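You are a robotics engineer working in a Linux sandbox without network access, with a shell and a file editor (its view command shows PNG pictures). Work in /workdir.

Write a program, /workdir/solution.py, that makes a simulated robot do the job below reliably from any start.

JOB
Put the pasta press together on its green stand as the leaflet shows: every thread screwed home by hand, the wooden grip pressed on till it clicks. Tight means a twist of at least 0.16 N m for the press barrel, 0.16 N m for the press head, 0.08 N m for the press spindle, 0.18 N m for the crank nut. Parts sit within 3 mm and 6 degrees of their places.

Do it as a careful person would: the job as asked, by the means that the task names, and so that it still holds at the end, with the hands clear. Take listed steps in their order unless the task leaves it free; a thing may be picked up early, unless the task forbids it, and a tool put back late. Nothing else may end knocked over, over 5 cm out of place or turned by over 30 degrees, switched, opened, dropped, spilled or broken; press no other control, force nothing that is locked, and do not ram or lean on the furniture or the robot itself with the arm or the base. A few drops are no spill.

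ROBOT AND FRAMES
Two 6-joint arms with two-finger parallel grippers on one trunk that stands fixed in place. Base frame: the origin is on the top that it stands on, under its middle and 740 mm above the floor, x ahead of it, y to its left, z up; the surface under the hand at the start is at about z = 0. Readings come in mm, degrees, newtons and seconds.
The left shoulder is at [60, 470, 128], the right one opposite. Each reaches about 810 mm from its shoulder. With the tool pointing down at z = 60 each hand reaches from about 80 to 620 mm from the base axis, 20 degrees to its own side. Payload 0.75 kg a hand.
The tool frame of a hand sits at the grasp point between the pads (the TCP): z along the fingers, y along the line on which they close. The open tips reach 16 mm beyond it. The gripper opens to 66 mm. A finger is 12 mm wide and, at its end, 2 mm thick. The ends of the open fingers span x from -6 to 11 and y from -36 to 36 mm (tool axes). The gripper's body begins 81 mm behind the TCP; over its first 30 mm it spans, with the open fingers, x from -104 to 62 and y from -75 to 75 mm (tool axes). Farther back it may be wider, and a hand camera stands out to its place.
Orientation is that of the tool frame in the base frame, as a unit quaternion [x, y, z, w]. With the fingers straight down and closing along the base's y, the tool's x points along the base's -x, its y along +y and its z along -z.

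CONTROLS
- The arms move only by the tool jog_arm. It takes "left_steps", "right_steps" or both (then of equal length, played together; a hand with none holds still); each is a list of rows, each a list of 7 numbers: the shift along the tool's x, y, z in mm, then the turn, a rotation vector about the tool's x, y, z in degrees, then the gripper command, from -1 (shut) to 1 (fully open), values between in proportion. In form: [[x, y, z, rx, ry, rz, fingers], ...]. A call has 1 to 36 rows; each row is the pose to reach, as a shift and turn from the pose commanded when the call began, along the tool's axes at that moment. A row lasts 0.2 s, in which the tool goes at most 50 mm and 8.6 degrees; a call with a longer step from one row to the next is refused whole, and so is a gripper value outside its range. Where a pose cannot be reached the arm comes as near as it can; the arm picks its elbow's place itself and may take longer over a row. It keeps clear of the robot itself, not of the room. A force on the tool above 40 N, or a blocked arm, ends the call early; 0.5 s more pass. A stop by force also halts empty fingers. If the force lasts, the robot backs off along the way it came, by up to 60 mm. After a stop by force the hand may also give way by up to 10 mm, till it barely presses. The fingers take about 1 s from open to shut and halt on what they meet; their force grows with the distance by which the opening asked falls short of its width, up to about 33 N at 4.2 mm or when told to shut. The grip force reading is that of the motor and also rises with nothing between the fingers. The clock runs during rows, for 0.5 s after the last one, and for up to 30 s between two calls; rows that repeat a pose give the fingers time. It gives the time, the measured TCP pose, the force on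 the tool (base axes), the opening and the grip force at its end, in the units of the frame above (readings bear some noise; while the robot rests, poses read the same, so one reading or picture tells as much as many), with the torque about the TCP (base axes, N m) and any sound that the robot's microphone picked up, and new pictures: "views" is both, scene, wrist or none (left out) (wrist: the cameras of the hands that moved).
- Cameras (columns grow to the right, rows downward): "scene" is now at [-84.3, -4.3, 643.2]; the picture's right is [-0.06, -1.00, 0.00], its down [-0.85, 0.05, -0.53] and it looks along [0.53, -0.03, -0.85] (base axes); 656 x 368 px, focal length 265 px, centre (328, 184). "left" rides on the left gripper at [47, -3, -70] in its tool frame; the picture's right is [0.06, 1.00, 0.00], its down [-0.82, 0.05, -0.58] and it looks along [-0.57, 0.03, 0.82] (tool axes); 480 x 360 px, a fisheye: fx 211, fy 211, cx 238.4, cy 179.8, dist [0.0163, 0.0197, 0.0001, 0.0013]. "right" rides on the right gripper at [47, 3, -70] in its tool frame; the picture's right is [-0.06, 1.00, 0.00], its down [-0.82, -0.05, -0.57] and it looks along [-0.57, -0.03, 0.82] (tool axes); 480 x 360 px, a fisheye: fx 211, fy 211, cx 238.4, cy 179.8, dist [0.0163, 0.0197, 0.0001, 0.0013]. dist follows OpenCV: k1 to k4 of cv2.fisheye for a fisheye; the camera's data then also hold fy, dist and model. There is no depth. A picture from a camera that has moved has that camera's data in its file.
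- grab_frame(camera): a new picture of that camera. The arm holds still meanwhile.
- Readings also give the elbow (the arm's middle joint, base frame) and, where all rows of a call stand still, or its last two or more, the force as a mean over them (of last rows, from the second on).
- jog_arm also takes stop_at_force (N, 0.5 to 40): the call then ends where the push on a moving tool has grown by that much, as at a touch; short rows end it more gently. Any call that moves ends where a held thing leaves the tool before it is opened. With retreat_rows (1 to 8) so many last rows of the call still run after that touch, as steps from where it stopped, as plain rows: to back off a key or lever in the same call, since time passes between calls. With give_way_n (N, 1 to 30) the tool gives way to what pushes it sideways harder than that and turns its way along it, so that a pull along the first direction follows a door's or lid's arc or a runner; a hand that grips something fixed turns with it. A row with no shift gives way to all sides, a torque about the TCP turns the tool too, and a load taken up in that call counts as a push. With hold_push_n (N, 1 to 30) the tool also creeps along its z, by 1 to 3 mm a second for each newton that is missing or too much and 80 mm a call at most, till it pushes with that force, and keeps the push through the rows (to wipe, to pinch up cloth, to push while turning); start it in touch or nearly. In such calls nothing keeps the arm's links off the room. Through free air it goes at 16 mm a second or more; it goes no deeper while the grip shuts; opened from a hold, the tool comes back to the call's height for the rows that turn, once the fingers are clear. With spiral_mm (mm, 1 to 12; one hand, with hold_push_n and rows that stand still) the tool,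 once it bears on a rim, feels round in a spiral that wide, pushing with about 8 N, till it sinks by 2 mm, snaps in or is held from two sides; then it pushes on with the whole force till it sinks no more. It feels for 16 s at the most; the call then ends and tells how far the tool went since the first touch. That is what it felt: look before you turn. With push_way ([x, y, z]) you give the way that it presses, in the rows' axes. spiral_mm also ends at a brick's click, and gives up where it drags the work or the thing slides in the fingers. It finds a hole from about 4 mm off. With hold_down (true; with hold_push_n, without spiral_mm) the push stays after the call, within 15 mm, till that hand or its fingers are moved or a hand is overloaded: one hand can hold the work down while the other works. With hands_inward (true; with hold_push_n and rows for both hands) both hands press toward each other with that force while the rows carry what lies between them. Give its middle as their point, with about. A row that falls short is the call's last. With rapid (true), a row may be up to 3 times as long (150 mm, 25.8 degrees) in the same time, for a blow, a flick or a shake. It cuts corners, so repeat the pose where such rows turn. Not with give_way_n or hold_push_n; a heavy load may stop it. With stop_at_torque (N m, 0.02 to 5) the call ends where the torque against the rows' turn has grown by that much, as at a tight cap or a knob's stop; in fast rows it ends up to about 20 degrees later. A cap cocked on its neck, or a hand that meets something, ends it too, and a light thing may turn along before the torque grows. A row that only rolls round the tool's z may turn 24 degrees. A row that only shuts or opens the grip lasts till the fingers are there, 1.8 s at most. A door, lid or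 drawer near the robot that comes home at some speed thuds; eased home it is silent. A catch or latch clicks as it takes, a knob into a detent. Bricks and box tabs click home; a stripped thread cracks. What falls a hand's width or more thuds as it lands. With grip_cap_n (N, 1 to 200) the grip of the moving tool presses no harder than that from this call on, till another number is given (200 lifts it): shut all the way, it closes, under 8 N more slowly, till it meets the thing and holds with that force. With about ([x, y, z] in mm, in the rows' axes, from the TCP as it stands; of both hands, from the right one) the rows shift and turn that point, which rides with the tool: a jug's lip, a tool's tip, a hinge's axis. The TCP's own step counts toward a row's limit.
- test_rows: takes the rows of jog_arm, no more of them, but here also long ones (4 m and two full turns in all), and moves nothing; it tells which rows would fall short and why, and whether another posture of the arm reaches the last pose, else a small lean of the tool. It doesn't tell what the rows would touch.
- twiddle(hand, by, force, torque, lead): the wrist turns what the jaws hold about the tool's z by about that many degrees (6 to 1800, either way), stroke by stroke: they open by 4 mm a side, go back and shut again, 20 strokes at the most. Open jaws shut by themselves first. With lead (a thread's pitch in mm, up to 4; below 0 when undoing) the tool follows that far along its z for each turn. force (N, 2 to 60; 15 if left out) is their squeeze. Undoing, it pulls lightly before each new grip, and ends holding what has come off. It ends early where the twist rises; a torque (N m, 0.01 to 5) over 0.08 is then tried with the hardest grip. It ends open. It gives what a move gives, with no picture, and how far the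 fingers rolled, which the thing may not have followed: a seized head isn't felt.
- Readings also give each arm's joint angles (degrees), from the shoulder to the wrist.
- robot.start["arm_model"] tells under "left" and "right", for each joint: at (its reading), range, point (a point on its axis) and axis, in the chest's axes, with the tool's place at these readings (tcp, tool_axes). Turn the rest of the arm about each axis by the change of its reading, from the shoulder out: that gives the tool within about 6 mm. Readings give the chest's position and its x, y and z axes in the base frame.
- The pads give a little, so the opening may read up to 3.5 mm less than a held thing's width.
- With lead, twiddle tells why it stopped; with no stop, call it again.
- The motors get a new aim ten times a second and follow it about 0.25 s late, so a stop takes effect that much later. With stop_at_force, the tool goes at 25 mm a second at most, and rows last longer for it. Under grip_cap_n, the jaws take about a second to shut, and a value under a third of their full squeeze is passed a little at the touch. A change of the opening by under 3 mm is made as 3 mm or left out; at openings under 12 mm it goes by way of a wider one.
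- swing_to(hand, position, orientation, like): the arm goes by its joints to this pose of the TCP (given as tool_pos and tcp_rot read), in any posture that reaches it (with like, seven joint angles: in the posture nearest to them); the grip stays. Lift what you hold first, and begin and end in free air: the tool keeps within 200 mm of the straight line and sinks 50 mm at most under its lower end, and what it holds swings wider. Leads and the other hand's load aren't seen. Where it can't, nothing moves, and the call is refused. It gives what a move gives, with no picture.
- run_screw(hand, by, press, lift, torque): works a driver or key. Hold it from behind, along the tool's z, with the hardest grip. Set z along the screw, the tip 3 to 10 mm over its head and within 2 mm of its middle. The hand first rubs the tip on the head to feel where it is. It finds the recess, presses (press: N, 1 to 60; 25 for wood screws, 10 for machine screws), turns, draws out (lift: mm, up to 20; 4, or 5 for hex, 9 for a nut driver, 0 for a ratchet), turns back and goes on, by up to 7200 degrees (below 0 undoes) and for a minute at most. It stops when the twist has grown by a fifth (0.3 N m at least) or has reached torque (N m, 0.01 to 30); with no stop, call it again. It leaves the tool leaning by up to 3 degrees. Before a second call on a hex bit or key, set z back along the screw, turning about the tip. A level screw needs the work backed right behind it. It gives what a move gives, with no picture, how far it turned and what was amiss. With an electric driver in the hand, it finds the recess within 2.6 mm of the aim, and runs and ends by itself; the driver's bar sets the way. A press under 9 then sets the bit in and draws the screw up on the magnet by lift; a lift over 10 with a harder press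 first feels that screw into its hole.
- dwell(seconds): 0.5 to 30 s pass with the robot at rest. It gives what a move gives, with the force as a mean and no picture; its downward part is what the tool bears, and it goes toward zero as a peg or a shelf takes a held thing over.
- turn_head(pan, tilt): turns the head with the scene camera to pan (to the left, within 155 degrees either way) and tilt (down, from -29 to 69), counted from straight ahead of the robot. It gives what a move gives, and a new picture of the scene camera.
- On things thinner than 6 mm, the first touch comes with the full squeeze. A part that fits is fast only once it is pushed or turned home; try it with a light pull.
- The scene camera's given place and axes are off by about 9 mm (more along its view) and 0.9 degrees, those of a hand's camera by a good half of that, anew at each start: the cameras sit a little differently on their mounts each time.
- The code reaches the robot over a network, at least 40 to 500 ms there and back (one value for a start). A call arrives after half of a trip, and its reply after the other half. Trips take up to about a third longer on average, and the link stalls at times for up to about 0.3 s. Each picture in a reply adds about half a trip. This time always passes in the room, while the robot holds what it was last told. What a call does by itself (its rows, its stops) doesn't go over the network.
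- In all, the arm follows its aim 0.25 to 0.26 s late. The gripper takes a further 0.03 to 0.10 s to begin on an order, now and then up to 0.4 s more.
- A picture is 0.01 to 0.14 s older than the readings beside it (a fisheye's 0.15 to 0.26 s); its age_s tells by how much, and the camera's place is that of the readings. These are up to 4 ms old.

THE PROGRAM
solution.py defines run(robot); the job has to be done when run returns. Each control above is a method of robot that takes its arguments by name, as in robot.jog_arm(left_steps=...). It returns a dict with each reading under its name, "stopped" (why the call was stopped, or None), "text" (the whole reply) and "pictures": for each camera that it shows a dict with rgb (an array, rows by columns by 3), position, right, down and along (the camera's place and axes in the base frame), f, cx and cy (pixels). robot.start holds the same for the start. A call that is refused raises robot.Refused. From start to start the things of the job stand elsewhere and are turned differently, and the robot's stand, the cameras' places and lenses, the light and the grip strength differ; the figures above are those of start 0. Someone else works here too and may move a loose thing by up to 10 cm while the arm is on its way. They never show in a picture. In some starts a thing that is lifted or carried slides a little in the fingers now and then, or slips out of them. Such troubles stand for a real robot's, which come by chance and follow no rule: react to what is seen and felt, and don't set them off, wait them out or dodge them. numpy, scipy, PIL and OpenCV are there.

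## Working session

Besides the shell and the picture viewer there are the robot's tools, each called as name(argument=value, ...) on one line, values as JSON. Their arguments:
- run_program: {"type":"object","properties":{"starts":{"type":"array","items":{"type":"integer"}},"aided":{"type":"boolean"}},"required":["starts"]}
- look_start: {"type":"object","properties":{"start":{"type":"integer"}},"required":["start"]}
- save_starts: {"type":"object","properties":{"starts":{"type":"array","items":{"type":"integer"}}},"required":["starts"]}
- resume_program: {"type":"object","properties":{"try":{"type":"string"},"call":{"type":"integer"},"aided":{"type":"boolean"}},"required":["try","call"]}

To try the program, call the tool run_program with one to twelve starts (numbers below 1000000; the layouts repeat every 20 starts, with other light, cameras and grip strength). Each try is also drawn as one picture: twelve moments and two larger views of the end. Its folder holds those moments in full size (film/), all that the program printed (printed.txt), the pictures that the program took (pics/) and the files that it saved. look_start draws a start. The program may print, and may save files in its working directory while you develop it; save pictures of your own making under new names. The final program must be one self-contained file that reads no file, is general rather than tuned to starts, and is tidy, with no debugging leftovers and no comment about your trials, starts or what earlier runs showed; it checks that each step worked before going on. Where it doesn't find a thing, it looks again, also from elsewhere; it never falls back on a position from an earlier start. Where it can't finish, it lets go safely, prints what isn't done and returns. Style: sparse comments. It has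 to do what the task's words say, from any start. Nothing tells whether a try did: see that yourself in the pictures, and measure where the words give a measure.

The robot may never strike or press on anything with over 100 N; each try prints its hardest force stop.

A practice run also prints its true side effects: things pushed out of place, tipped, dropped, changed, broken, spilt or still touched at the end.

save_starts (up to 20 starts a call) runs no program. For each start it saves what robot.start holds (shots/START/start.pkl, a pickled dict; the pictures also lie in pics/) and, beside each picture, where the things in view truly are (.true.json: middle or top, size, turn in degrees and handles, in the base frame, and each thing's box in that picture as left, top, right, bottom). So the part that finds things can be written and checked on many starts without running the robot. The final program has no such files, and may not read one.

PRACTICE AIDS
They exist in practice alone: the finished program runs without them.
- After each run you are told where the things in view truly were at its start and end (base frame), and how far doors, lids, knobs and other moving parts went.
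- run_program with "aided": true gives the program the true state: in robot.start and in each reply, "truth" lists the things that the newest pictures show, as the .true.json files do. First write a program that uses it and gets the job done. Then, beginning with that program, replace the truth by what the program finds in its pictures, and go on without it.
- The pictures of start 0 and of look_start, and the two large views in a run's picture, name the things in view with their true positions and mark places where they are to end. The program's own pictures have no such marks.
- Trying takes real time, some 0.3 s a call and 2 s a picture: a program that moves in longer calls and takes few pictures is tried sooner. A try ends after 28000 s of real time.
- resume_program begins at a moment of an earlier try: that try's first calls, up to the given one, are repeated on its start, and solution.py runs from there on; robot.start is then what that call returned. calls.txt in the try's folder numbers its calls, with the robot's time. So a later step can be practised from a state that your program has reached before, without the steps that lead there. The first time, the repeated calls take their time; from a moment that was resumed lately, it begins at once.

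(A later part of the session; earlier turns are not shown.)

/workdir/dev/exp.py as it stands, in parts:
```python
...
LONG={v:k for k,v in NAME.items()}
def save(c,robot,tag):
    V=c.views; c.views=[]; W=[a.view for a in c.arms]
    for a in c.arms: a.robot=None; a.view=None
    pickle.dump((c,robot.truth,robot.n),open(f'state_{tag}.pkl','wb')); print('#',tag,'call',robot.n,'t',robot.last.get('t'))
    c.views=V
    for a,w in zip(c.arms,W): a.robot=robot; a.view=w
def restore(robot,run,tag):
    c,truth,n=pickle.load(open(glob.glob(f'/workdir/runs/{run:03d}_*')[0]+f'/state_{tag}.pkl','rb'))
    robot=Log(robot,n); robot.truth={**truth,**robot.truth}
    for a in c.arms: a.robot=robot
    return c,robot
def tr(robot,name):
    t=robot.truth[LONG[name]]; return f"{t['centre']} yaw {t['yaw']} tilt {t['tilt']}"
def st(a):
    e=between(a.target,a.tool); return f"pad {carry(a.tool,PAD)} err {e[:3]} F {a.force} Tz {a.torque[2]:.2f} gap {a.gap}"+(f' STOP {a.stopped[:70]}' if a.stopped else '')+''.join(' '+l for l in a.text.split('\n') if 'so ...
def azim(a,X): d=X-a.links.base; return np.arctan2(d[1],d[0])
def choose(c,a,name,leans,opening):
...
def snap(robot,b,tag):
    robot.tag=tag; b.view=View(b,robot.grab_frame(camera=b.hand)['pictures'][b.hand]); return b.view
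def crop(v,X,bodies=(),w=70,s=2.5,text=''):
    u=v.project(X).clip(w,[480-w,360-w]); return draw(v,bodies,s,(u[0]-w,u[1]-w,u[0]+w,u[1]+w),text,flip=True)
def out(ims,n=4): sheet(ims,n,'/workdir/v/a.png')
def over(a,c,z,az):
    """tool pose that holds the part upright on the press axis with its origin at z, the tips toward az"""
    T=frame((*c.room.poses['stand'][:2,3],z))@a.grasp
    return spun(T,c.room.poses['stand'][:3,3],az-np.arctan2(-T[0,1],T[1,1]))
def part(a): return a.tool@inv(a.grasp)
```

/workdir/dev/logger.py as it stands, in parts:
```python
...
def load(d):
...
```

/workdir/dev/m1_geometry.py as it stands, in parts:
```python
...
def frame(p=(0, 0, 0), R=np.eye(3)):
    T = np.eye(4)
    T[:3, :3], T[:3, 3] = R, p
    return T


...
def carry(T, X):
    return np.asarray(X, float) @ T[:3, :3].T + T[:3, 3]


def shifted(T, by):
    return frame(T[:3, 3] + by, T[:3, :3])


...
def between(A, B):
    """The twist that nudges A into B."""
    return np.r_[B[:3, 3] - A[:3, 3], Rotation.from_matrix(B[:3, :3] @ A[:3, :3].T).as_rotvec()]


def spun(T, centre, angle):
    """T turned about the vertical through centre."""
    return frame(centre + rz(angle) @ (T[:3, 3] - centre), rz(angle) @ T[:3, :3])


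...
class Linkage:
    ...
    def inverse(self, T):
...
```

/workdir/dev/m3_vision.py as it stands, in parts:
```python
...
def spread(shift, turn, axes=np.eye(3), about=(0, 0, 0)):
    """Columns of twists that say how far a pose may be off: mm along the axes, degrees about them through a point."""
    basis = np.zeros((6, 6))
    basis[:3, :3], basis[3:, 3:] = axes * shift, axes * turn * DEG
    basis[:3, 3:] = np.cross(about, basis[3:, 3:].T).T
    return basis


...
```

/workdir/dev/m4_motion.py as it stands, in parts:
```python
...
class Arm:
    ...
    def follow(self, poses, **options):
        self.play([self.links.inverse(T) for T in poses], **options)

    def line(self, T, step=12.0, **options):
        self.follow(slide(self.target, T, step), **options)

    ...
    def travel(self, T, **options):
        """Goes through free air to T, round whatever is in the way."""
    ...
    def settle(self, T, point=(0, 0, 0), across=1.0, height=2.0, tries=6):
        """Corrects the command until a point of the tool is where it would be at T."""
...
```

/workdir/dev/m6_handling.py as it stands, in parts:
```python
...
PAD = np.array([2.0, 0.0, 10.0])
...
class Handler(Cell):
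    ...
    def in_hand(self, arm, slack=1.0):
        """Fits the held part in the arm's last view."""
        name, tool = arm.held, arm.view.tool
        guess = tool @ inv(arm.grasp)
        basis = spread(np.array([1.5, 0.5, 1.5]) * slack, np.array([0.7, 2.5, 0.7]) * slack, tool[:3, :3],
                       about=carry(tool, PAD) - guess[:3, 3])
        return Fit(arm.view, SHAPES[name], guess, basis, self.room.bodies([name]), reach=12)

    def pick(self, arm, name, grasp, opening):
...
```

```bash
cd /workdir && cat dev/m4_motion.py dev/m5_survey.py
```

```text
from m3_vision import *


# ---------------------------------------------------------------- motion

class Trouble(Exception):
    """A step did not go as planned."""


class Room:
    """Where things are believed to be."""

    def __init__(self):
        self.poses = {}
        self.fixtures = [(SHAPES['mast'], frame())] + [(SHAPES['foot'], frame(shoulder(h) * [1, 1, 0])) for h in SIDE]

    def bodies(self, skip=()):
        return self.fixtures + [(SHAPES[name], T) for name, T in self.poses.items() if name not in skip]

    def clearance(self, X, skip=(), table=True, most=40):
        least = min(X[:, 2].min(), most) if table else most
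        low, high = X.min(0), X.max(0)
        for shape, T in self.bodies(skip):
            middle = carry(T, shape.middle)
            if np.linalg.norm(middle - np.clip(middle, low, high)) < shape.size + least:
                near = X[((X - middle) ** 2).sum(1) < (shape.size + max(least, 0)) ** 2]
                if len(near):
                    least = min(least, shape.distance(carry(inv(T), near)).min())
        return least


OPEN = 66.0
FRICTION = np.array([0.08, 0.55, 0.4, 0.18, 0.22, 0.18]) * DEG
STILL = np.eye(4)


def slide(A, B, step, turn=6.0):
    """Poses along the straight way from A to B, without A."""
    twist = between(A, B)
    n = int(max(np.linalg.norm(twist[:3]) / step, np.linalg.norm(twist[3:]) / DEG / turn)) + 1
    return [nudged(A, twist * i / n) for i in range(1, n + 1)]


class Arm:
    """One arm. Poses are true ones; joint errors, sag and friction are made up for in the commands."""

    def __init__(self, robot, room, hand):
        self.robot, self.room, self.hand = robot, room, hand
        self.nominal, self.links = Linkage(hand), Linkage(hand)
        self.errors, self.trim, self.way = np.zeros(15), np.zeros(6), np.zeros(6)
        self.opening, self.held, self.grasp, self.view = OPEN, None, None, None
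        self.note(robot.start)
        picture = robot.start['pictures'][hand]
        axes = Rotation.from_matrix(np.transpose([picture['right'], picture['down'], picture['along']]))
        self.mount = inv(self.read_pose) @ frame(picture['position'], axes.as_matrix())
        self.command, self.aim = self.read_pose, self.read_joints

    def correct(self, errors):
        self.aim = self.aim + errors[:6] - self.errors[:6]
        self.errors, self.links = errors, Linkage(self.hand, errors[12:])

    def note(self, reply):
        h = self.hand
        self.read_pose = frame(reply[h + '_tool_pos'], Rotation.from_quat(reply[h + '_tcp_rot']).as_matrix())
        self.read_joints, self.gap = self.nominal.inverse(self.read_pose), reply[h + '_finger_gap']
        self.force = np.array(reply.get(h + '_mean force', reply[h + '_contact_force']))
        self.torque, self.stopped = np.array(reply[h + '_wrist_torque']), reply.get('stopped')
        self.text = reply.get('text', '')

    @property
    def joints(self):
        return self.read_joints + self.errors[:6]

    @property
    def tool(self):
        return self.links.forward(self.joints)

    @property
    def target(self):
        return self.links.forward(self.aim)

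    def commanded(self, q):
        self.way = np.clip(self.way + (q - self.aim) / (0.1 * DEG), -1, 1)
        self.aim = q
        reach = np.linalg.norm((self.links.forward(q)[:3, 3] - shoulder(self.hand))[:2])
        sag = np.array([0, reach / 450, 0.3, 0, 0, 0]) * DEG
        return self.nominal.forward(q - self.errors[:6] - sag + self.trim + FRICTION * self.way)

    def play(self, path, opening=None, hold=0, look=False, **options):
        """Runs a path of joint vectors, one a row."""
        self.opening = self.opening if opening is None else opening
        steps, last = [], self.command
        for q in list(path) + [path[-1] if len(path) else self.aim] * max(hold, 2 * look):
            steps += [(T, q, self.way) for T in slide(last, self.commanded(q), 49, 8.5)]
            last = steps[-1][0]
        for first in range(0, len(steps), 36):
            batch, start = steps[first:first + 36], self.command
            rows = [between(STILL, inv(start) @ T) / [1, 1, 1, DEG, DEG, DEG] for T, _, _ in batch]
            rows = [[*row.round(3).tolist(), float(2 * self.opening / OPEN - 1)] for row in rows]
            if look and first + 36 >= len(steps):
                options['views'] = 'wrist'
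            reply = self.robot.jog_arm(**{self.hand + '_steps': rows}, **options)
            self.note(reply)
            self.command = batch[-1][0]
            if self.stopped:
                self.resume(start, batch)
                break
        if look:
            self.view = View(self, (reply.get('pictures') or self.robot.grab_frame(camera=self.hand)['pictures'])[self.hand])

    def resume(self, start, batch):
        """After a stop the command stands where the tool got to along the rows."""
        ways = [(T, q, way) for before, (after, q, way) in zip([start] + [step[0] for step in batch], batch)
                for T in slide(before, after, 0.5, 0.5)]
        self.command, _, self.way = min(ways, key=lambda step: np.linalg.norm(
            between(step[0], self.read_pose) * [1, 1, 1, 300, 300, 300]))
        self.aim = self.joints
        self.trim = np.zeros(6)
        self.trim = self.nominal.inverse(self.command) - self.nominal.inverse(self.commanded(self.aim))

    def follow(self, poses, **options):
        self.play([self.links.inverse(T) for T in poses], **options)

    def line(self, T, step=12.0, **options):
        self.follow(slide(self.target, T, step), **options)

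    def grip(self, opening, **options):
        self.play([], opening, hold=max(1, options.pop('hold', 0)), **options)

    def cloud(self, opening=None, load=True):
        parts = [GRIPPER.cloud, fingers(round(self.opening if opening is None else opening)).cloud]
        if self.held and load:
            parts.append(carry(inv(self.grasp), SHAPES[self.held].cloud))
        return np.vstack(parts)

    def clearance(self, path, cloud, skip=(), table=True):
        """The least distance of hand and forearm from the room's things along a path of joint vectors."""
        chains = [self.links.chain(q) for q in path]
        hand = np.vstack([carry(T, cloud) for T, _, _ in chains])
        links = np.vstack([np.linspace(at[2], at[4], 8) for _, at, _ in chains])
        return min(self.room.clearance(hand, skip, table), self.room.clearance(links, skip, most=78) - 38)

    def sweep(self, a, b, step=32.0):
        """Joint vectors from a to b, eased in and out, without a."""
        poses = [self.links.forward(q) for q in np.linspace(a, b, 7)]
        twists = np.array([between(A, B) for A, B in zip(poses, poses[1:])])
        rate = np.maximum(np.linalg.norm(twists[:, :3], axis=1) / step, np.linalg.norm(twists[:, 3:], axis=1) / DEG / 7.6)
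        n = int(6 * rate.max()) + 1
        pace = np.cumsum([0.5] + [1] * (n - 1) + [0.5, 0.15])
        return [a + (b - a) * t for t in pace / pace[-1]]

    def travel(self, T, **options):
        """Goes through free air to T, round whatever is in the way."""
        start, goal, cloud = self.aim, self.links.inverse(T), self.cloud()
        ends = [self.clearance([q], cloud) for q in (start, goal)]

        def free(a, b):
            path = self.sweep(a, b, 22)
            need = [min(20, ends[0] - 1 + 0.25 * np.linalg.norm(self.links.forward(q)[:3, 3] - self.target[:3, 3]),
                        ends[1] - 1 + 0.25 * np.linalg.norm(self.links.forward(q)[:3, 3] - T[:3, 3])) for q in path]
            return all(self.clearance([q], cloud) >= least for q, least in zip(path, need))

        def raised(q, by):
            pose = shifted(self.links.forward(q), by * UP)
            return np.clip(self.links.inverse(pose), JOINT_LOW, JOINT_HIGH)

        def routes():
            yield []
            for by in (50, 100, 170):
                yield [raised((start + goal) / 2, by)]
                yield [raised(start, by), raised(goal, by)]
            rng = np.random.default_rng(0)
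            for _ in range(150):
                yield [np.clip(raised(q, rng.uniform(20, 220)) + rng.normal(0, 0.2, 6) * [1, 0.7, 0.7, 1, 1, 1],
                               JOINT_LOW, JOINT_HIGH) for q in (start, goal)]

        for stops in routes():
            legs = list(zip([start] + stops, stops + [goal]))
            if all(free(a, b) for a, b in legs):
                self.trim = np.zeros(6)
                self.play([q for a, b in legs for q in self.sweep(a, b)], **options)
                if self.stopped:
                    raise Trouble(f'the {self.hand} arm was stopped on its way')
                return
        raise Trouble(f'the {self.hand} arm has no free way')

    def settle(self, T, point=(0, 0, 0), across=1.0, height=2.0, tries=6):
        """Corrects the command until a point of the tool is where it would be at T."""
        goal = self.links.inverse(T)
        for _ in range(tries):
            tool, at, axes = self.links.chain(self.joints)
            miss = carry(T, point) - carry(tool, point)
            turn = np.linalg.norm(between(tool, T)[3:])
            if np.linalg.norm(miss[:2]) < across and abs(miss[2]) < height and turn < 1.5 * DEG:
                return True
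            change = goal - self.joints
            if np.linalg.norm(miss[:2]) < 3 and abs(miss[2]) < height and turn < 1.5 * DEG:
                # Shoulder and elbow move in jerks, so the last bit is left to the other joints.
                J = np.cross(axes, carry(tool, point) - at).T[:2] * [0.4, 0, 0, 1, 1, 0]
                change = J.T @ np.linalg.solve(J @ J.T + 100 * np.eye(2), miss[:2]) * [0.4, 0, 0, 1, 1, 0]
            self.way = np.clip(self.way + change / (0.1 * DEG), -1, 1)
            self.trim = self.trim + self.aim + 0.9 * change - goal
            self.aim = goal
            self.play([], hold=1)
        return False
from m4_motion import *


# ---------------------------------------------------------------- looking round

class Cell:
    """The two arms and what they know of the room."""

    def __init__(self, robot):
        self.room = Room()
        self.arms = [Arm(robot, self.room, hand) for hand in SIDE]
        self.views, self.busy = [], None

    def park(self, arm):
        side = SIDE[arm.hand]
        arm.travel(frame((270, 500 * side, 250), pointing(10 * DEG * side, 10 * DEG)))

    def use(self, arm):
        """Clears the other arm away."""
        for other in self.arms:
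            if other is not arm and self.busy in (None, other):
                self.park(other)
        self.busy = arm

    def look_at(self, arm, X, distance, elevation, swing=0):
        """A view with X in the free part of the picture, from about this side, or None."""
        to = X - shoulder(arm.hand)
        for extra, lower in [(e, l) for l in (0, 12, -12, 25) for e in (0, -20, 20, -45, 45, -80, 80)]:
            azimuth, down = np.arctan2(to[1], to[0]) + (swing + extra) * DEG, min(elevation - lower, 90) * DEG
            R = pointing(azimuth, 77 * DEG - down)
            eye = X - distance * rz(azimuth) @ [np.cos(down), 0, -np.sin(down)]
            T = frame(eye - R @ arm.mount[:3, 3], R)
            q = arm.links.inverse(T)
            if leeway(q) > 0 and arm.clearance([q], arm.cloud(OPEN)) > 30:
                self.use(arm)
                arm.travel(T, opening=OPEN, look=True)
                return arm.view
        return None

    def overview(self, arm, lane):
        self.use(arm)
        for x, lean in ((390, 22), (290, 3), (160, -3)):
            T = frame((x, lane * SIDE[arm.hand], 250), pointing(0, lean * DEG))
            if leeway(arm.links.inverse(T)) > 0:
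                arm.travel(T, opening=OPEN, look=True)
                self.views.append(arm.view)

    def find_stand(self):
        for lane in (200, 90, 310):
            first = len(self.views)
            for arm in self.arms:
                self.overview(arm, lane)
            fits = [fit for fit in map(spot_stand, self.views[first:]) if fit and fit.score > 0.6 and fit.count > 60]
            if fits:
                return fits
        raise Trouble('the green stand is nowhere to be seen')

    def survey(self):
        """Finds the stand, and calibrates both arms on it and on their own fingertips."""
        poses = self.room.poses
        poses['leaflet'] = frame((440, 0, 0))
        fits = self.find_stand()
        tips = [Fit(view, fingertips(view.gap), view.tool, spread(5, 0.7), reach=24, hidden=False) for view in self.views]
        tips = [fit for fit in tips if fit.score > 0.8]
        best = max(fits, key=lambda fit: fit.score * fit.count).pose
        poses['stand'] = frame(best[:3, 3] * [1, 1, 0], rz(wrap(yaw_of(best), np.pi)))
        fits = [fit for fit in fits if np.linalg.norm(between(fit.pose, best)[:2]) < 70]
        for fit in fits:
            fit.pose = fit.pose @ frame(R=rz(np.pi * round((yaw_of(fit.pose) - yaw_of(poses['stand'])) / np.pi)))
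        for arm in self.arms[::-1]:
            for distance, elevation, swing in ((300, 65, 0), (240, 75, 70), (200, 45, 45), (230, 35, 0), (200, 50, -45),
                                               (240, 75, -80), (190, 65, -10)):
                poses['stand'] = self.recalibrate(fits, tips)
                view = self.look_at(arm, poses['stand'][:3, 3] + 35 * UP, distance, elevation, swing)
                if view:
                    self.views.append(view)
                    fit = Fit(view, SHAPES['stand'], poses['stand'], spread(8, 3), reach=12)
                    fit = fit if fit.score > 0.7 else spot_stand(view)
                    if fit and fit.score > 0.7 and abs(between(fit.pose, poses['stand'])[5]) < 0.3:
                        fits.append(fit)
        poses['stand'] = self.recalibrate(fits, tips)
        fits = [Fit(view, SHAPES['stand'], poses['stand'], spread(4, 1)) for view in self.views]
        fits = [fit for fit in fits if fit.score > 0.7 and fit.count > 40]
        if any(sum(fit.view.arm is arm for fit in fits) < 3 for arm in self.arms):
            raise Trouble('the cameras cannot be calibrated on the stand')
        poses['stand'] = self.recalibrate(fits, tips)
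        leaflet = spot_leaflet(self.views[:8], self.room.bodies(['leaflet']))
        if leaflet is not None:
            poses['leaflet'] = leaflet
        self.locate(list(LOOSE), self.views)

    def recalibrate(self, fits, tips):
        stand = calibrate(self.arms, self.room.poses['stand'], fits, tips)
        for view in self.views:
            view.place()
        return stand

    def confirm(self, name, pose, views, slack=1.0):
        """The likeness of a thing at about this pose over the views that show the place, and its fitted pose."""
        shape, others, good, marks = SHAPES[name], self.room.bodies([name]), [], []
        middle = carry(pose, shape.middle)
        basis = spread((2 * slack, 2 * slack, 0.8), (0.3, 0.3, 3 * slack), about=middle - pose[:3, 3])
        for view in views:
            far = np.linalg.norm(middle - view.eye)
            if far < 480 and view.inside(view.project(middle)):
                fit = Fit(view, shape, pose, basis, others, reach=12 if far < 100 * slack else 6)
                like, part = likeness(name, fit)
                if part > 0.4:
                    marks.append((like, (part / far) ** 2))
                    good += [fit] * int(like > 0.5)
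        return (np.average([m[0] for m in marks], weights=[m[1] for m in marks]) if marks else None,
                fuse(good) if good else pose)

    def locate(self, names, views):
        """Enters those of the things into the room that the views show."""
        poses = self.room.poses
        for name in names:
            poses.pop(name, None)
        others = self.room.bodies()
        frees = [view.free(others) for view in views]
        for name in sorted(names, key=lambda name: (name == 'spindle', -SHAPES[name].size)):
            found = [c for view, free in zip(views, frees) for c in spot(view, name, others, free)]
            tried = []
            for like, fit in sorted(found, key=lambda c: -c[0]):
                ends = carry(fit.pose, [(0, 0, 0), 2 * fit.shape.middle])
                fresh = all(np.abs(ends - earlier).max() > 12 for _, _, earlier in tried)
                if like > 0.45 and len(tried) < 4 and fresh and self.room.clearance(ends.mean(0)[None], table=False) > 0:
                    score, pose = self.confirm(name, fit.pose, views)
                    tried.append((score or 0, pose, ends))
            score, pose, _ = max(tried, key=lambda t: t[0], default=(0, None, None))
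            if score > (0.5 if name == 'spindle' else 0.66):
                poses[name] = pose

    def search(self, name, near):
        """Looks the table over for a thing, outward from a point."""
        grid = np.array([(x, y, 12.0) for x in range(-30, 621, 50) for y in range(-500, 551, 50)])
        for distance, swing in ((270, 0), (200, 60)):
            todo = np.array([X for X in grid if self.room.clearance(X[None], table=False) > 5])
            while len(todo):
                index = np.argmin(np.linalg.norm(todo - near, axis=1))
                X, todo = todo[index], np.delete(todo, index, 0)
                arms = sorted((arm for arm in self.arms if not arm.held), key=lambda arm: -SIDE[arm.hand] * X[1])
                view = next(filter(None, (self.look_at(arm, X, distance, 82, swing) for arm in arms)), None)
                if view is None:
                    continue
                self.locate([n for n in LOOSE if n not in self.room.poses and n not in (a.held for a in self.arms)], [view])
                if name in self.room.poses:
                    return
                free = cv2.erode(view.free(self.room.bodies()), np.ones((25, 25)))
                seen = sample(free, view.project(todo)[:, None])[:, 0, 0] > 0.9 if len(todo) else []
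                todo = todo[~(seen & (np.linalg.norm(todo - view.eye, axis=1) < 1.35 * distance))]
        raise Trouble(f'the {name} is nowhere to be seen')
```

```bash
cd /workdir && cat dev/m6_handling.py dev/exp.py dev/devtools.py dev/logger.py solution.py
```

```text
from m5_survey import *


# ---------------------------------------------------------------- picking up and putting down

PAD = np.array([2.0, 0.0, 10.0])

# Where the pads take each part (in its own frame), and how wide it is there.
HOLDS = {
    'die': ((0, 0, 12), 40.2),
    'barrel': ((0, 0, 74), 45.7),
    'piston': ((0, 0, 53), 36.8),
    'head': ((0, 0, 30), 25.8),
    'spindle': ((0, 0, 50), 25.0),
    'crank': ((27, 0, 9), 16.2),
    'nut': ((0, 0, 10), 25.0),
    'grip': ((0, 0, 36), 23.7),
}


def hand_at(point, azimuth, lean):
    """The tool's pose with the pads at a point."""
    R = pointing(azimuth, lean)
    return frame(point - R @ PAD, R)


def upright(T):
    return T[2, 2] > 0.7


def tidy(name, T):
    """A round part's pose with its free turn fixed: x level with the base's, or straight down if it lies."""
    if name == 'crank':
        return frame(T[:3, 3], rz(yaw_of(T)))
    if upright(T):
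        return frame(T[:3, 3])
    tilt = next(tilt for tilt, _ in LOOSE[name][1] if tilt)
    return frame(T[:3, 3], rz(np.arctan2(T[1, 2], T[0, 2])) @ ry(tilt * DEG))


class Handler(Cell):
    def refit(self, arm, name, slack):
        """Checks a loose thing's place in the arm's last view."""
        like, pose = self.confirm(name, self.room.poses[name], [arm.view], slack)
        if like is None or like < (0.45 if name == 'spindle' else 0.6):
            return False
        self.room.poses[name] = pose
        return True

    def in_hand(self, arm, slack=1.0):
        """Fits the held part in the arm's last view."""
        name, tool = arm.held, arm.view.tool
        guess = tool @ inv(arm.grasp)
        basis = spread(np.array([1.5, 0.5, 1.5]) * slack, np.array([0.7, 2.5, 0.7]) * slack, tool[:3, :3],
                       about=carry(tool, PAD) - guess[:3, 3])
        return Fit(arm.view, SHAPES[name], guess, basis, self.room.bodies([name]), reach=12)

    def pick(self, arm, name, grasp, opening):
        poses = self.room.poses
        self.use(arm)
        arm.travel(shifted(tidy(name, poses[name]) @ grasp, 60 * UP), opening=opening, look=True)
        if not self.refit(arm, name, 2):
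            raise Trouble(f'the {name} is not where it was')
        arm.line(shifted(tidy(name, poses[name]) @ grasp, 16 * UP), look=True)
        if not self.refit(arm, name, 1):
            raise Trouble(f'the {name} is not where it was')
        T = tidy(name, poses[name]) @ grasp
        arm.settle(shifted(T, 12 * UP), PAD, 1.2, 2.5)
        arm.line(T, 4)
        arm.settle(T, PAD, 1.2, 1.5)
        arm.grip(0)
        if abs(arm.gap + 1.5 - HOLDS[name][1]) > 4:
            raise Trouble(f'the fingers missed the {name}')
        part = inv(arm.tool) @ tidy(name, poses.pop(name))
        part[1, 3] -= carry(part, HOLDS[name][0])[1]
        arm.held, arm.grasp = name, inv(part)
        arm.line(shifted(T, 45 * UP), look=True)
        fit = self.in_hand(arm)
        arm.grasp = inv(fit.pose) @ arm.view.tool
        return fit
"""dev helpers for experiments inside a run"""
import sys; sys.path.insert(0,'/workdir/dev')
import pickle, time, glob, os
from m6_handling import *
from devtools import NAME, MID, true_pose, draw, sheet
from logger import Log
np.set_printoptions(precision=1, suppress=True, linewidth=170)
LONG={v:k for k,v in NAME.items()}
def save(c,robot,tag):
    V=c.views; c.views=[]; W=[a.view for a in c.arms]
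    for a in c.arms: a.robot=None; a.view=None
    pickle.dump((c,robot.truth,robot.n),open(f'state_{tag}.pkl','wb')); print('#',tag,'call',robot.n,'t',robot.last.get('t'))
    c.views=V
    for a,w in zip(c.arms,W): a.robot=robot; a.view=w
def restore(robot,run,tag):
    c,truth,n=pickle.load(open(glob.glob(f'/workdir/runs/{run:03d}_*')[0]+f'/state_{tag}.pkl','rb'))
    robot=Log(robot,n); robot.truth={**truth,**robot.truth}
    for a in c.arms: a.robot=robot
    return c,robot
def tr(robot,name):
    t=robot.truth[LONG[name]]; return f"{t['centre']} yaw {t['yaw']} tilt {t['tilt']}"
def st(a):
    e=between(a.target,a.tool); return f"pad {carry(a.tool,PAD)} err {e[:3]} F {a.force} Tz {a.torque[2]:.2f} gap {a.gap}"+(f' STOP {a.stopped[:70]}' if a.stopped else '')+''.join(' '+l for l in a.text.split('\n') if 'sound' in l.lower() or 'heard' in l.lower())
def azim(a,X): d=X-a.links.base; return np.arctan2(d[1],d[0])
def choose(c,a,name,leans,opening):
    P=tidy(name,c.room.poses[name]); best=None
    for lean in leans:
        for az in (np.arange(-180,180,15) if upright(P) and name!='crank' else (0,180)):
            g=hand_at(HOLDS[name][0],az*DEG,lean*DEG); T=P@g; Q=[a.links.inverse(shifted(T,h*UP)) for h in (0,30,60)]
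            if min(map(leeway,Q))<0 or a.clearance(Q,a.cloud(opening),[name],False)<5 or carry(T,a.cloud(opening))[:,2].min()<1: continue
            cost=abs(Q[0][3])+abs(Q[0][5])
            if best is None or cost<best[0]: best=(cost,g,lean,az)
        if best: print(name,a.hand,'lean',best[2],'az',best[3]); return best[1]
def observe(c,b,X,dist=170,elev=15,az=None):
    az=azim(b,X) if az is None else az*DEG; R=pointing(az,(77-elev)*DEG); eye=X-dist*rz(az)@[np.cos(elev*DEG),0,-np.sin(elev*DEG)]
    b.travel(frame(eye-R@b.mount[:3,3],R),opening=OPEN)
def snap(robot,b,tag):
    robot.tag=tag; b.view=View(b,robot.grab_frame(camera=b.hand)['pictures'][b.hand]); return b.view
def crop(v,X,bodies=(),w=70,s=2.5,text=''):
    u=v.project(X).clip(w,[480-w,360-w]); return draw(v,bodies,s,(u[0]-w,u[1]-w,u[0]+w,u[1]+w),text,flip=True)
def out(ims,n=4): sheet(ims,n,'/workdir/v/a.png')
def over(a,c,z,az):
    """tool pose that holds the part upright on the press axis with its origin at z, the tips toward az"""
    T=frame((*c.room.poses['stand'][:2,3],z))@a.grasp
    return spun(T,c.room.poses['stand'][:3,3],az-np.arctan2(-T[0,1],T[1,1]))
def part(a): return a.tool@inv(a.grasp)
import sys; sys.path.insert(0,'/workdir/dev')
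from m3_vision import *
from logger import load
from sheet import sheet, label
import pickle, time
np.set_printoptions(precision=2,suppress=True,linewidth=170)
def tool_of(r,h): return frame(r[h+'_tool_pos'],Rotation.from_quat(r[h+'_tcp_rot']).as_matrix())
def cam_of(p): return frame(p['position'],Rotation.from_matrix(np.array([p['right'],p['down'],p['along']]).T).as_matrix())
class FakeArm:
    def __init__(s,start,h):
        s.hand=h; s.errors=np.zeros(15); s.links=Linkage(h); s.mount=inv(tool_of(start,h))@cam_of(start['pictures'][h])
    def correct(s,e): s.errors=e; s.links=Linkage(s.hand,e[12:])
def views_of(run):
    L=load(run); A={h:FakeArm(L[0][2],h) for h in SIDE}; V=[]; truth={}
    for i,(n,kw,r,tag) in enumerate(L):
        if 't' in r: st=r
        for t in r.get('truth') or []: truth[t['name']]=t
        for h,p in (r.get('pictures') or {}).items():
            if h in SIDE and i:
                a=A[h]; a.read_joints=Linkage(h).inverse(tool_of(st,h)); a.gap=st[h+'_finger_gap']; v=View(a,p); v.i=i; v.tag=tag; v.truth=dict(truth); V.append(v)
    return A,V
COL=[(255,0,255),(0,255,255),(0,255,0),(255,255,0),(255,0,0),(0,0,255)]
def draw(view,bodies,s=2,crop=None,text='',flip=False,gamma=1):
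    rgb=view.rgb if gamma==1 else (255*(view.rgb/255)**gamma).astype(np.uint8)
    im=cv2.resize(rgb,None,fx=s,fy=s,interpolation=cv2.INTER_CUBIC)
    for k,b in enumerate(bodies):
        uv=view.contour(b.shape,b.pose,b.others)[2] if isinstance(b,Fit) else view.contour(b[0],b[1],b[2] if len(b)>2 else [(view.fingers,view.tool)])[2]
        for p in uv: cv2.circle(im,tuple(np.round(((p+.5)*s-.5)*16).astype(int)),12,COL[k%6],-1,cv2.LINE_AA,4)
    if crop: im=im[int(crop[1]*s):int(crop[3]*s),int(crop[0]*s):int(crop[2]*s)]
    return label(im[::-1,::-1] if flip else im,text)
NAME={'spaghetti die':'die','blue piston':'piston','press crank':'crank','press barrel':'barrel','press head':'head','crank nut':'nut','wooden crank grip':'grip','spindle holder':'holder','press spindle':'spindle','pasta press leaflet':'leaflet'}
MID=dict(die=(0,0,8),piston=(0,0,31),crank=(36.5,0,17),barrel=(0,0,52.5),head=(0,0,17),nut=(0,0,7),grip=(0,0,26),holder=(0,0,16),spindle=(0,0,42))
def true_pose(t):
    k=NAME[t['name']]
    if k=='leaflet':
        R=rz(np.radians(t['yaw']+90)); return frame(np.array(t['centre'])*[1,1,0]-R@[88,0,0],R)
    R=rz(np.radians(t['yaw']))@ry(np.radians(t['tilt'] if k!='grip' else -t['tilt']))
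    return frame(np.array(t['centre'])-R@MID[k],R)
import pickle, zlib
class Log:
    def __init__(self, robot, first=0):
        self._r = robot; self.start = robot.start; self.Refused = robot.Refused
        self._f = open('log.pkl', 'wb'); self.n = first; self.tag = ''; self.extra = None; self.truth = {}; self.last = robot.start
        self._put('start', {}, robot.start)
    def _put(self, name, kw, r):
        for t in r.get('truth') or []: self.truth[t['name']] = t
        pickle.dump((name, dict(kw, extra=self.extra, n=self.n), r, self.tag), self._f); self._f.flush()
    def __getattr__(self, name):
        if name.startswith('_'): raise AttributeError(name)
        def call(**kw):
            try:
                r = getattr(self._r, name)(**kw)
            except self._r.Refused as e:
                self._put(name, kw, {'refused': str(e)}); raise
            self.n += 1
            if 't' in r: self.last = r
            self._put(name, kw, r)
            return r
        return call
def load(d):
    import glob
    if isinstance(d, int): d = sorted(glob.glob(f'/workdir/runs/{d:03d}_*'))[0]
    out = []
    with open(d + '/log.pkl', 'rb') as f:
        while True:
            try: out.append(pickle.load(f))
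            except (EOFError, pickle.UnpicklingError): return out
import sys; sys.path.insert(0, '/workdir/dev')
from exp import *

def run(robot):
    robot = Log(robot); c = Handler(robot); c.survey(); save(c, robot, 'survey')
    a, b = c.arms; S = c.room.poses['stand']; X = S[:3, 3]; ims = []
    print('stand', X)
    robot.tag = 'die'
    f = c.pick(a, 'die', choose(c, a, 'die', (25,), 64), 64)
    print('in hand', f.score, f.count, carry(a.grasp, PAD), st(a)); ims.append(crop(a.view, f.pose[:3, 3], [f], text='hand'))
    az = azim(a, X)
    a.travel(over(a, c, 125, az), look=True)
    f = c.in_hand(a); print('in hand', f.score, between(part(a), f.pose) * [1, 1, 1, 57, 57, 57])
    g = Fit(a.view, SHAPES['stand'], S, spread(1, .3), [(SHAPES['die'], f.pose)]); print('stand', g.score, between(S, g.pose) * [1, 1, 1, 57, 57, 57])
    ims.append(crop(a.view, X + 100 * UP, [f, g], text='over'))
    observe(c, b, X + 100 * UP, 190, 25)
    a.line(over(a, c, 102, az)); n = robot.n; print(a.settle(over(a, c, 102, az), PAD, .6), robot.n - n, st(a)); save(c, robot, 'die')
    for z in (98, 94, 91, 88, 85, 82, 78):
        a.line(over(a, c, z, az), 2, hold=2); v = snap(robot, b, f'die {z}'); print(z, part(a)[:3, 3] - X, st(a), tr(robot, 'die'))
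        if z in (98, 91, 78): ims.append(crop(v, X + 100 * UP, w=35, s=5, text=z))
    a.line(over(a, c, part(a)[2, 3] + 1, az), 3); a.grip(56); print(st(a))
    a.line(shifted(a.target, 40 * UP), look=True); a.held = None
    v = snap(robot, b, 'die in'); print(tr(robot, 'die')); ims.append(crop(v, X + 100 * UP, w=35, s=5)); ims.append(crop(a.view, X + 100 * UP))
    save(c, robot, 'die_in'); out(ims)
```

```bash
cd /workdir && ls runs | tail -5 && ls runs/013_start9 runs/013_start9/film && cat runs/013_start9/printed.txt && python3 -c "
import json
for t in json.load(open('shots/9/pics/000_scene.true.json')) if 0 else []: print(t)
" ; ls shots/9 shots/9/pics
```

```text
012_start29
012_start30
012_start35
012_start37
013_start9
runs/013_start9:
calls.txt
film
film.png
log.pkl
pics
printed.txt
solution.py
state_die.pkl
state_die_in.pkl
state_survey.pkl

runs/013_start9/film:
00_0s.png
01_7s.png
02_21s.png
03_27s.png
04_41s.png
05_50s.png
06_64s.png
07_70s.png
08_90s.png
09_100s.png
10_112s.png
11_117s.png
# survey call 23 t 73.8
stand [300.5  78.5   0. ]
die left lean 25 az -75
in hand 0.9584897424085407 125 [ 0.2 -0.6 12.1] pad [412.  121.7  52.8] err [-1.3  0.7 -4.9] F [ 0.1 -0.5 -4.8] Tz 0.06 gap 40.6
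in hand 0.9468479415446284 [ 0.   0.1  0.  -0.3 -0.3  0. ]
stand 0.9187555734164893 [-0.1  0.7  0.1 -0.   0.1  0. ]
True 1 pad [300.7  77.6 114.8] err [-0.2 -0.4  0.7] F [-2.1  3.2 -2.4] Tz -0.05 gap 40.6
# die call 33 t 101.6
98 [-0.8 -0.7 98.3] pad [300.1  77.3 110.4] err [-0.7 -0.7  0.3] F [-0.4  0.6 -0.7] Tz -0.05 gap 40.6 [301.0, 77.0, 105.0] yaw -49.0 tilt 1
94 [-0.6 -1.1 96.1] pad [300.3  76.8 108.2] err [-0.5 -1.2  2.1] F [-1.6  2.1  5. ] Tz -0.03 gap 40.6 [301.0, 77.0, 103.0] yaw -49.0 tilt 1
91 [ 0.8 -1.8 95.9] pad [301.7  76.3 108. ] err [ 0.8 -1.6  4.9] F [-1.9  3.   8.5] Tz -0.03 gap 40.6 [302.0, 77.0, 103.0] yaw -49.0 tilt 1
88 [ 0.7 -1.7 95.8] pad [301.6  76.4 107.9] err [ 0.7 -1.5  7.8] F [-4.3  6.7 13.6] Tz -0.01 gap 40.6 [302.0, 77.0, 103.0] yaw -49.0 tilt 1
85 [ 0.8 -1.8 95.7] pad [301.7  76.3 107.8] err [ 0.7 -1.5 10.7] F [-6.3 11.1 15.8] Tz -0.07 gap 40.6 [302.0, 77.0, 103.0] yaw -49.0 tilt 2
82 [ 0.6 -1.8 94.5] pad [301.4  76.3 106.6] err [ 0.5 -1.5 12.5] F [-7.3 12.3 16.9] Tz -0.06 gap 40.6 [302.0, 77.0, 102.0] yaw -49.0 tilt 5
78 [ 1.1 -2.2 92.7] pad [301.9  76.  104.8] err [ 0.9 -1.8 14.7] F [-7.5 11.8 17.8] Tz -0.04 gap 40.6 [302.0, 77.0, 101.0] yaw -48.0 tilt 9
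pad [301.4  76.4 109.5] err [ 0.5 -1.6  3.7] F [-0.5  0.1 -2.8] Tz -0.02 gap 55.6
[300.0, 80.0, 97.0] yaw -47.0 tilt 0
# die_in call 51 t 116.9
shots/9:
pics
start.pkl

shots/9/pics:
000_left.json
000_left.png
000_left.true.json
000_right.json
000_right.png
000_right.true.json
000_scene.json
000_scene.png
000_scene.true.json
```

View /workdir/start0/pics/000_scene.png

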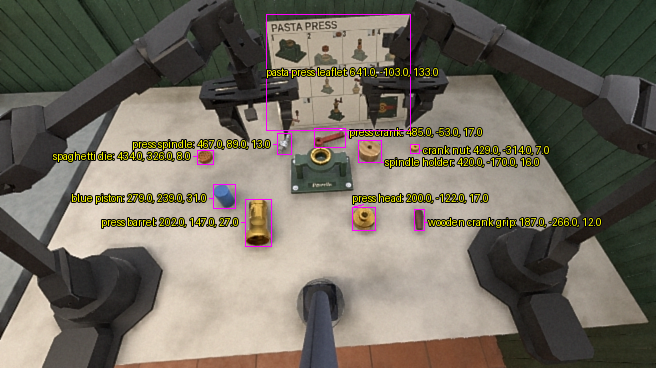

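```bash
cd /workdir && python3 -c "
import json
d=json.load(open('shots/9/pics/000_scene.true.json'))
for t in (d if isinstance(d,list) else d.get('things',d)): print(t)
"; cat runs/013_start9/calls.txt | sed -n '20,36p' | cut -c1-200
```

```text
{'name': 'spaghetti die', 'centre': [413.0, 121.0, 8.0], 'size': [42.0, 42.0, 16.0], 'yaw': -66.0, 'tilt': 0, 'foot_top_z': [0.0, 16.0], 'box': [299, 138, 311, 150]}
{'name': 'blue piston', 'centre': [327.0, 252.0, 31.0], 'size': [38.0, 38.0, 62.0], 'yaw': 19.0, 'tilt': 0, 'foot_top_z': [0.0, 62.0], 'box': [253, 148, 269, 168]}
{'name': 'press crank', 'centre': [224.0, -106.0, 17.0], 'size': [103.0, 30.0, 34.0], 'yaw': -31.0, 'tilt': 0, 'foot_top_z': [0.0, 34.0], 'box': [359, 182, 381, 210]}
{'name': 'press barrel', 'centre': [398.0, 354.0, 27.0], 'size': [60.0, 60.0, 105.0], 'yaw': -122.0, 'tilt': 94, 'foot_top_z': [-6.0, 61.0], 'box': [219, 125, 253, 154]}
{'name': 'press head', 'centre': [180.0, 298.0, 17.0], 'size': [58.0, 58.0, 34.0], 'yaw': -81.0, 'tilt': 0, 'foot_top_z': [0.0, 34.0], 'box': [228, 191, 249, 210]}
{'name': 'press spindle', 'centre': [146.0, 122.0, 13.0], 'size': [25.0, 25.0, 84.0], 'yaw': -136.0, 'tilt': 90, 'foot_top_z': [0.0, 25.0], 'box': [285, 203, 304, 226]}
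{'name': 'crank nut', 'centre': [288.0, -214.0, 7.0], 'size': [26.0, 26.0, 14.0], 'yaw': 107.0, 'tilt': 0, 'foot_top_z': [0.0, 14.0], 'box': [399, 176, 408, 184]}
{'name': 'wooden crank grip', 'centre': [185.0, 32.0, 12.0], 'size': [25.0, 25.0, 52.0], 'yaw': 124.0, 'tilt': 84, 'foot_top_z': [-4.0, 27.0], 'box': [317, 197, 334, 211]}
{'name': 'spindle holder', 'centre': [370.0, -70.0, 16.0], 'size': [64.0, 64.0, 32.0], 'yaw': -90.0, 'tilt': 0, 'foot_top_z': [0.0, 32.0], 'box': [349, 145, 369, 166]}
{'name': 'pasta press leaflet', 'centre': [582.0, 53.0, 133.0], 'size': [420.0, 193.0, 265.0], 'yaw': -87.0, 'tilt': 0, 'foot_top_z': [0.0, 265.0], 'box': [258, 32, 389, 131]}
20 63.9 s jog_arm
21 67.2 s jog_arm
22 70.2 s jog_arm
23 73.8 s jog_arm
24 84.6 s jog_arm
25 86.4 s jog_arm
26 87.2 s jog_arm
27 88.6 s jog_arm
28 89.8 s jog_arm
29 91.5 s jog_arm
30 94.6 s jog_arm
31 99.9 s jog_arm
32 100.9 s jog_arm
33 101.6 s jog_arm
34 103.2 s jog_arm
35 103.3 s grab_frame
36 104.7 s jog_arm
```

```bash
cd /workdir && cat >> dev/exp.py <<'EOF'
def stroke(a,X,angle,pitch=0,step=7.0,**opts):
    T=a.target; n=int(abs(angle)/step)+1
    a.follow([shifted(spun(T,X,-angle*DEG*i/n),-pitch*angle/360*i/n*UP) for i in range(1,n+1)],**opts)
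def azof(T): return np.arctan2(-T[0,1],T[1,1])
def tru(robot,name):
    t=robot.truth[LONG[name]]; return {k:v for k,v in t.items() if k not in('name','size','box')}
EOF
cat > solution.py <<'EOF'
import sys; sys.path.insert(0, '/workdir/dev')
from exp import *

def run(robot):
    c, robot = restore(robot, 13, 'die_in')
    a, b = c.arms; S = c.room.poses['stand']; X = S[:3, 3]; ims = []
    c.room.poses['die'] = frame(X + 89 * UP)
    robot.tag = 'barrel'
    f = c.pick(a, 'barrel', choose(c, a, 'barrel', (60, 70), 66), 66)
    print('in hand', f.score, f.count, carry(a.grasp, PAD), st(a)); ims.append(crop(a.view, carry(f.pose, (0, 0, 50)), [f], w=130, s=1.35, text='hand'))
    az = azim(a, X) + 30 * DEG
    print(np.degrees(a.links.inverse(over(a, c, 125, az))), np.degrees(a.links.inverse(over(a, c, 90, az))), np.degrees(a.links.inverse(over(a, c, 90, az - 1))))
    a.travel(over(a, c, 125, az), look=True)
    f = c.in_hand(a); print('in hand', f.score, between(part(a), f.pose) * [1, 1, 1, 57, 57, 57])
    a.grasp = inv(f.pose) @ a.view.tool
    g = Fit(a.view, SHAPES['stand'], S, spread(1, .3), [(SHAPES['barrel'], f.pose)]); print('stand', g.score, g.count, between(S, g.pose) * [1, 1, 1, 57, 57, 57])
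    ims.append(crop(a.view, X + 110 * UP, [f, g], w=130, s=1.35, text='over'))
    a.line(over(a, c, 110, az)); n = robot.n; print(a.settle(over(a, c, 110, az), PAD, .6), robot.n - n, st(a)); save(c, robot, 'barrel')
    for z in (110, 102, 97, 93, 89, 85, 81):
        a.line(over(a, c, z, az), 2, hold=2); v = snap(robot, b, f'barrel {z}'); print(z, part(a)[:3, 3] - X, st(a), tr(robot, 'barrel'))
        if z in (110, 81): ims.append(crop(v, X + 110 * UP, w=50, s=3.5, text=z))
    save(c, robot, 'barrel_on')
    for k in range(4):
        stroke(a, X, 15, 0, hold=2); v = snap(robot, b, f'turn {k}'); print(k, np.degrees(azof(a.tool) - az).round(1), part(a)[:3, 3] - X, st(a), tr(robot, 'barrel'))
    ims.append(crop(v, X + 110 * UP, w=50, s=3.5))
    print(a.text)
    save(c, robot, 'barrel_turned'); out(ims, 3)
EOF
```

```text
(no output)
```

resume_program(try="013_start9", call=51, aided=true)

```text
start 9: the program ran to its end; ended at 160 s after 39 calls; force stops 0; side effects: press barrel is still touched; picture: runs/014_start9/film.png
truly, at the start (base frame, mm): spaghetti die middle [413.0, 121.0, 8.0], turned -66.0 degrees; blue piston middle [327.0, 252.0, 31.0], turned 19.0 degrees; press crank middle [224.0, -106.0, 17.0], turned -31.0 degrees; press barrel middle [398.0, 354.0, 27.0], turned -122.0 degrees; press head middle [180.0, 298.0, 17.0], turned -81.0 degrees; press spindle middle [146.0, 122.0, 13.0], turned -136.0 degrees; crank nut middle [288.0, -214.0, 7.0], turned 107.0 degrees; wooden crank grip middle [185.0, 32.0, 12.0], turned 124.0 degrees; spindle holder middle [370.0, -70.0, 16.0], turned -90.0 degrees; pasta press leaflet middle [582.0, 53.0, 133.0], turned -87.0 degrees
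truly, at the end (base frame, mm): spaghetti die middle [300.0, 80.0, 97.0], turned -47.0 degrees; blue piston middle [327.0, 252.0, 31.0], turned 19.0 degrees; press crank middle [224.0, -106.0, 17.0], turned -31.0 degrees; press barrel middle [301.0, 78.0, 144.0], turned 131.0 degrees; press head middle [180.0, 298.0, 17.0], turned -81.0 degrees; press spindle middle [146.0, 122.0, 13.0], turned -136.0 degrees; crank nut middle [288.0, -214.0, 7.0], turned 107.0 degrees; wooden crank grip middle [185.0, 32.0, 12.0], turned 124.0 degrees; spindle holder middle [370.0, -70.0, 16.0], turned -90.0 degrees; pasta press leaflet middle [582.0, 53.0, 133.0], turned -87.0 degrees
-0.6  3.7 -4.4] Tz -0.04 gap 44.4 [302.0, 78.0, 162.0] yaw 157.0 tilt 0
102 [  0.2  -0.8 103.1] pad [301.4  77.7 179.2] err [-0.  -0.3  1. ] F [-0.4 -0.2 -2.3] Tz 0.14 gap 44.4 [302.0, 78.0, 155.0] yaw 157.0 tilt 0
97 [ 0.3 -0.7 97.7] pad [301.5  77.8 173.9] err [ 0.  -0.3  0.7] F [-0.3 -0.3 -2.6] Tz 0.10 gap 44.4 [302.0, 79.0, 149.0] yaw 157.0 tilt 0
93 [ 0.8 -1.  96. ] pad [301.7  77.7 172.1] err [ 0.2 -0.3  2.9] F [-0.5  0.1 -0.3] Tz 0.11 gap 44.4 [302.0, 79.0, 148.0] yaw 157.0 tilt 0
89 [ 2.6 -1.9 95.3] pad [302.8  76.8 171.5] err [ 1.3 -1.2  6.2] F [ 0.1 -0.1  1.9] Tz 0.10 gap 44.4 [303.0, 78.0, 147.0] yaw 157.0 tilt 1
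85 [ 3.6 -2.1 92.9] pad [303.4  76.6 169.1] err [ 1.9 -1.4  7.7] F [-1.3  1.5  4.9] Tz -0.05 gap 44.4 [303.0, 78.0, 145.0] yaw 159.0 tilt 4
81 [ 3.6 -2.5 92.7] pad [303.2  76.1 168.9] err [ 1.6 -1.8 11.5] F [-2.5  3.1  7.6] Tz 0.10 gap 44.4 [302.0, 78.0, 145.0] yaw 159.0 tilt 4
# barrel_on call 82 t 154.7
0 -15.1 [ 1.8 -3.6 92.2] pad [301.9  75.5 168.4] err [ 0.6 -2.2 11. ] F [ 0.1 -2.4  2.8] Tz 0.15 gap 44.4 [302.0, 78.0, 145.0] yaw 145.0 tilt 3
1 -29.5 [ 0.6 -2.9 91.7] pad [300.6  75.6 167.9] err [-0.6 -2.1 10.6] F [ 0.5 -1.9  2. ] Tz 0.08 gap 44.4 [301.0, 77.0, 144.0] yaw 131.0 tilt 3
2 -29.5 [ 0.5 -2.8 91.7] pad [300.5  75.7 167.9] err [-2.2 -2.7 10.6] F [-0.3 -1.5  2.1] Tz 0.12 gap 44.4 [301.0, 78.0, 144.0] yaw 131.0 tilt 3
3 -29.8 [ 0.6 -2.9 91.7] pad [300.5  75.6 167.9] err [-3.9 -2.9 10.6] F [-0.4  0.7  2.4] Tz 0.14 gap 44.1 [301.0, 78.0, 144.0] yaw 131.0 tilt 3
t: 159.8
left_tool_pos: [292.0, 79.7, 175.4]
left_tcp_rot: [0.441, 0.749, -0.234, 0.436]
left_contact_force: [-0.4, 0.7, 2.4]
left_wrist_torque: [-0.07, -0.05, 0.14]
left_finger_gap: 44.1
left_grip_force: 26.4
left_joint angles: [59.7, -6.4, 0.0, 127.6, -109.7, 1.0, 107.9]
left_elbow: [72.9, 448.0, 433.0]
left hand out of reach, approached as far as the arm can: row 1 (row 1: the arm can't take that pose from this posture; short by 1.0 mm and 5.0 degrees)
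right_tool_pos: [271.3, -0.9, 186.2]
right_tcp_rot: [-0.502, 0.741, 0.237, 0.378]
right_contact_force: [0.3, -0.9, 0.9]
right_wrist_torque: [-0.01, -0.04, 0.01]
right_finger_gap: 66.1
right_grip_force: 0.0
right_joint angles: [65.5, 3.7, 0.0, 109.3, 2.0, 14.1, -4.4]
right_elbow: [92.9, -398.0, 423.9]
left joints allow a turn about the tool's z of: [340.0, -140.0]
chest position: [0.1, -0.2, 127.9]
chest axes: [[1.0, 0.0, 0.0], [0.0, 1.0, 0.0], [0.0, 0.0, 1.0]]
head pan, tilt: [2.9, 61.1]
# barrel_turned call 90 t 159.8
```

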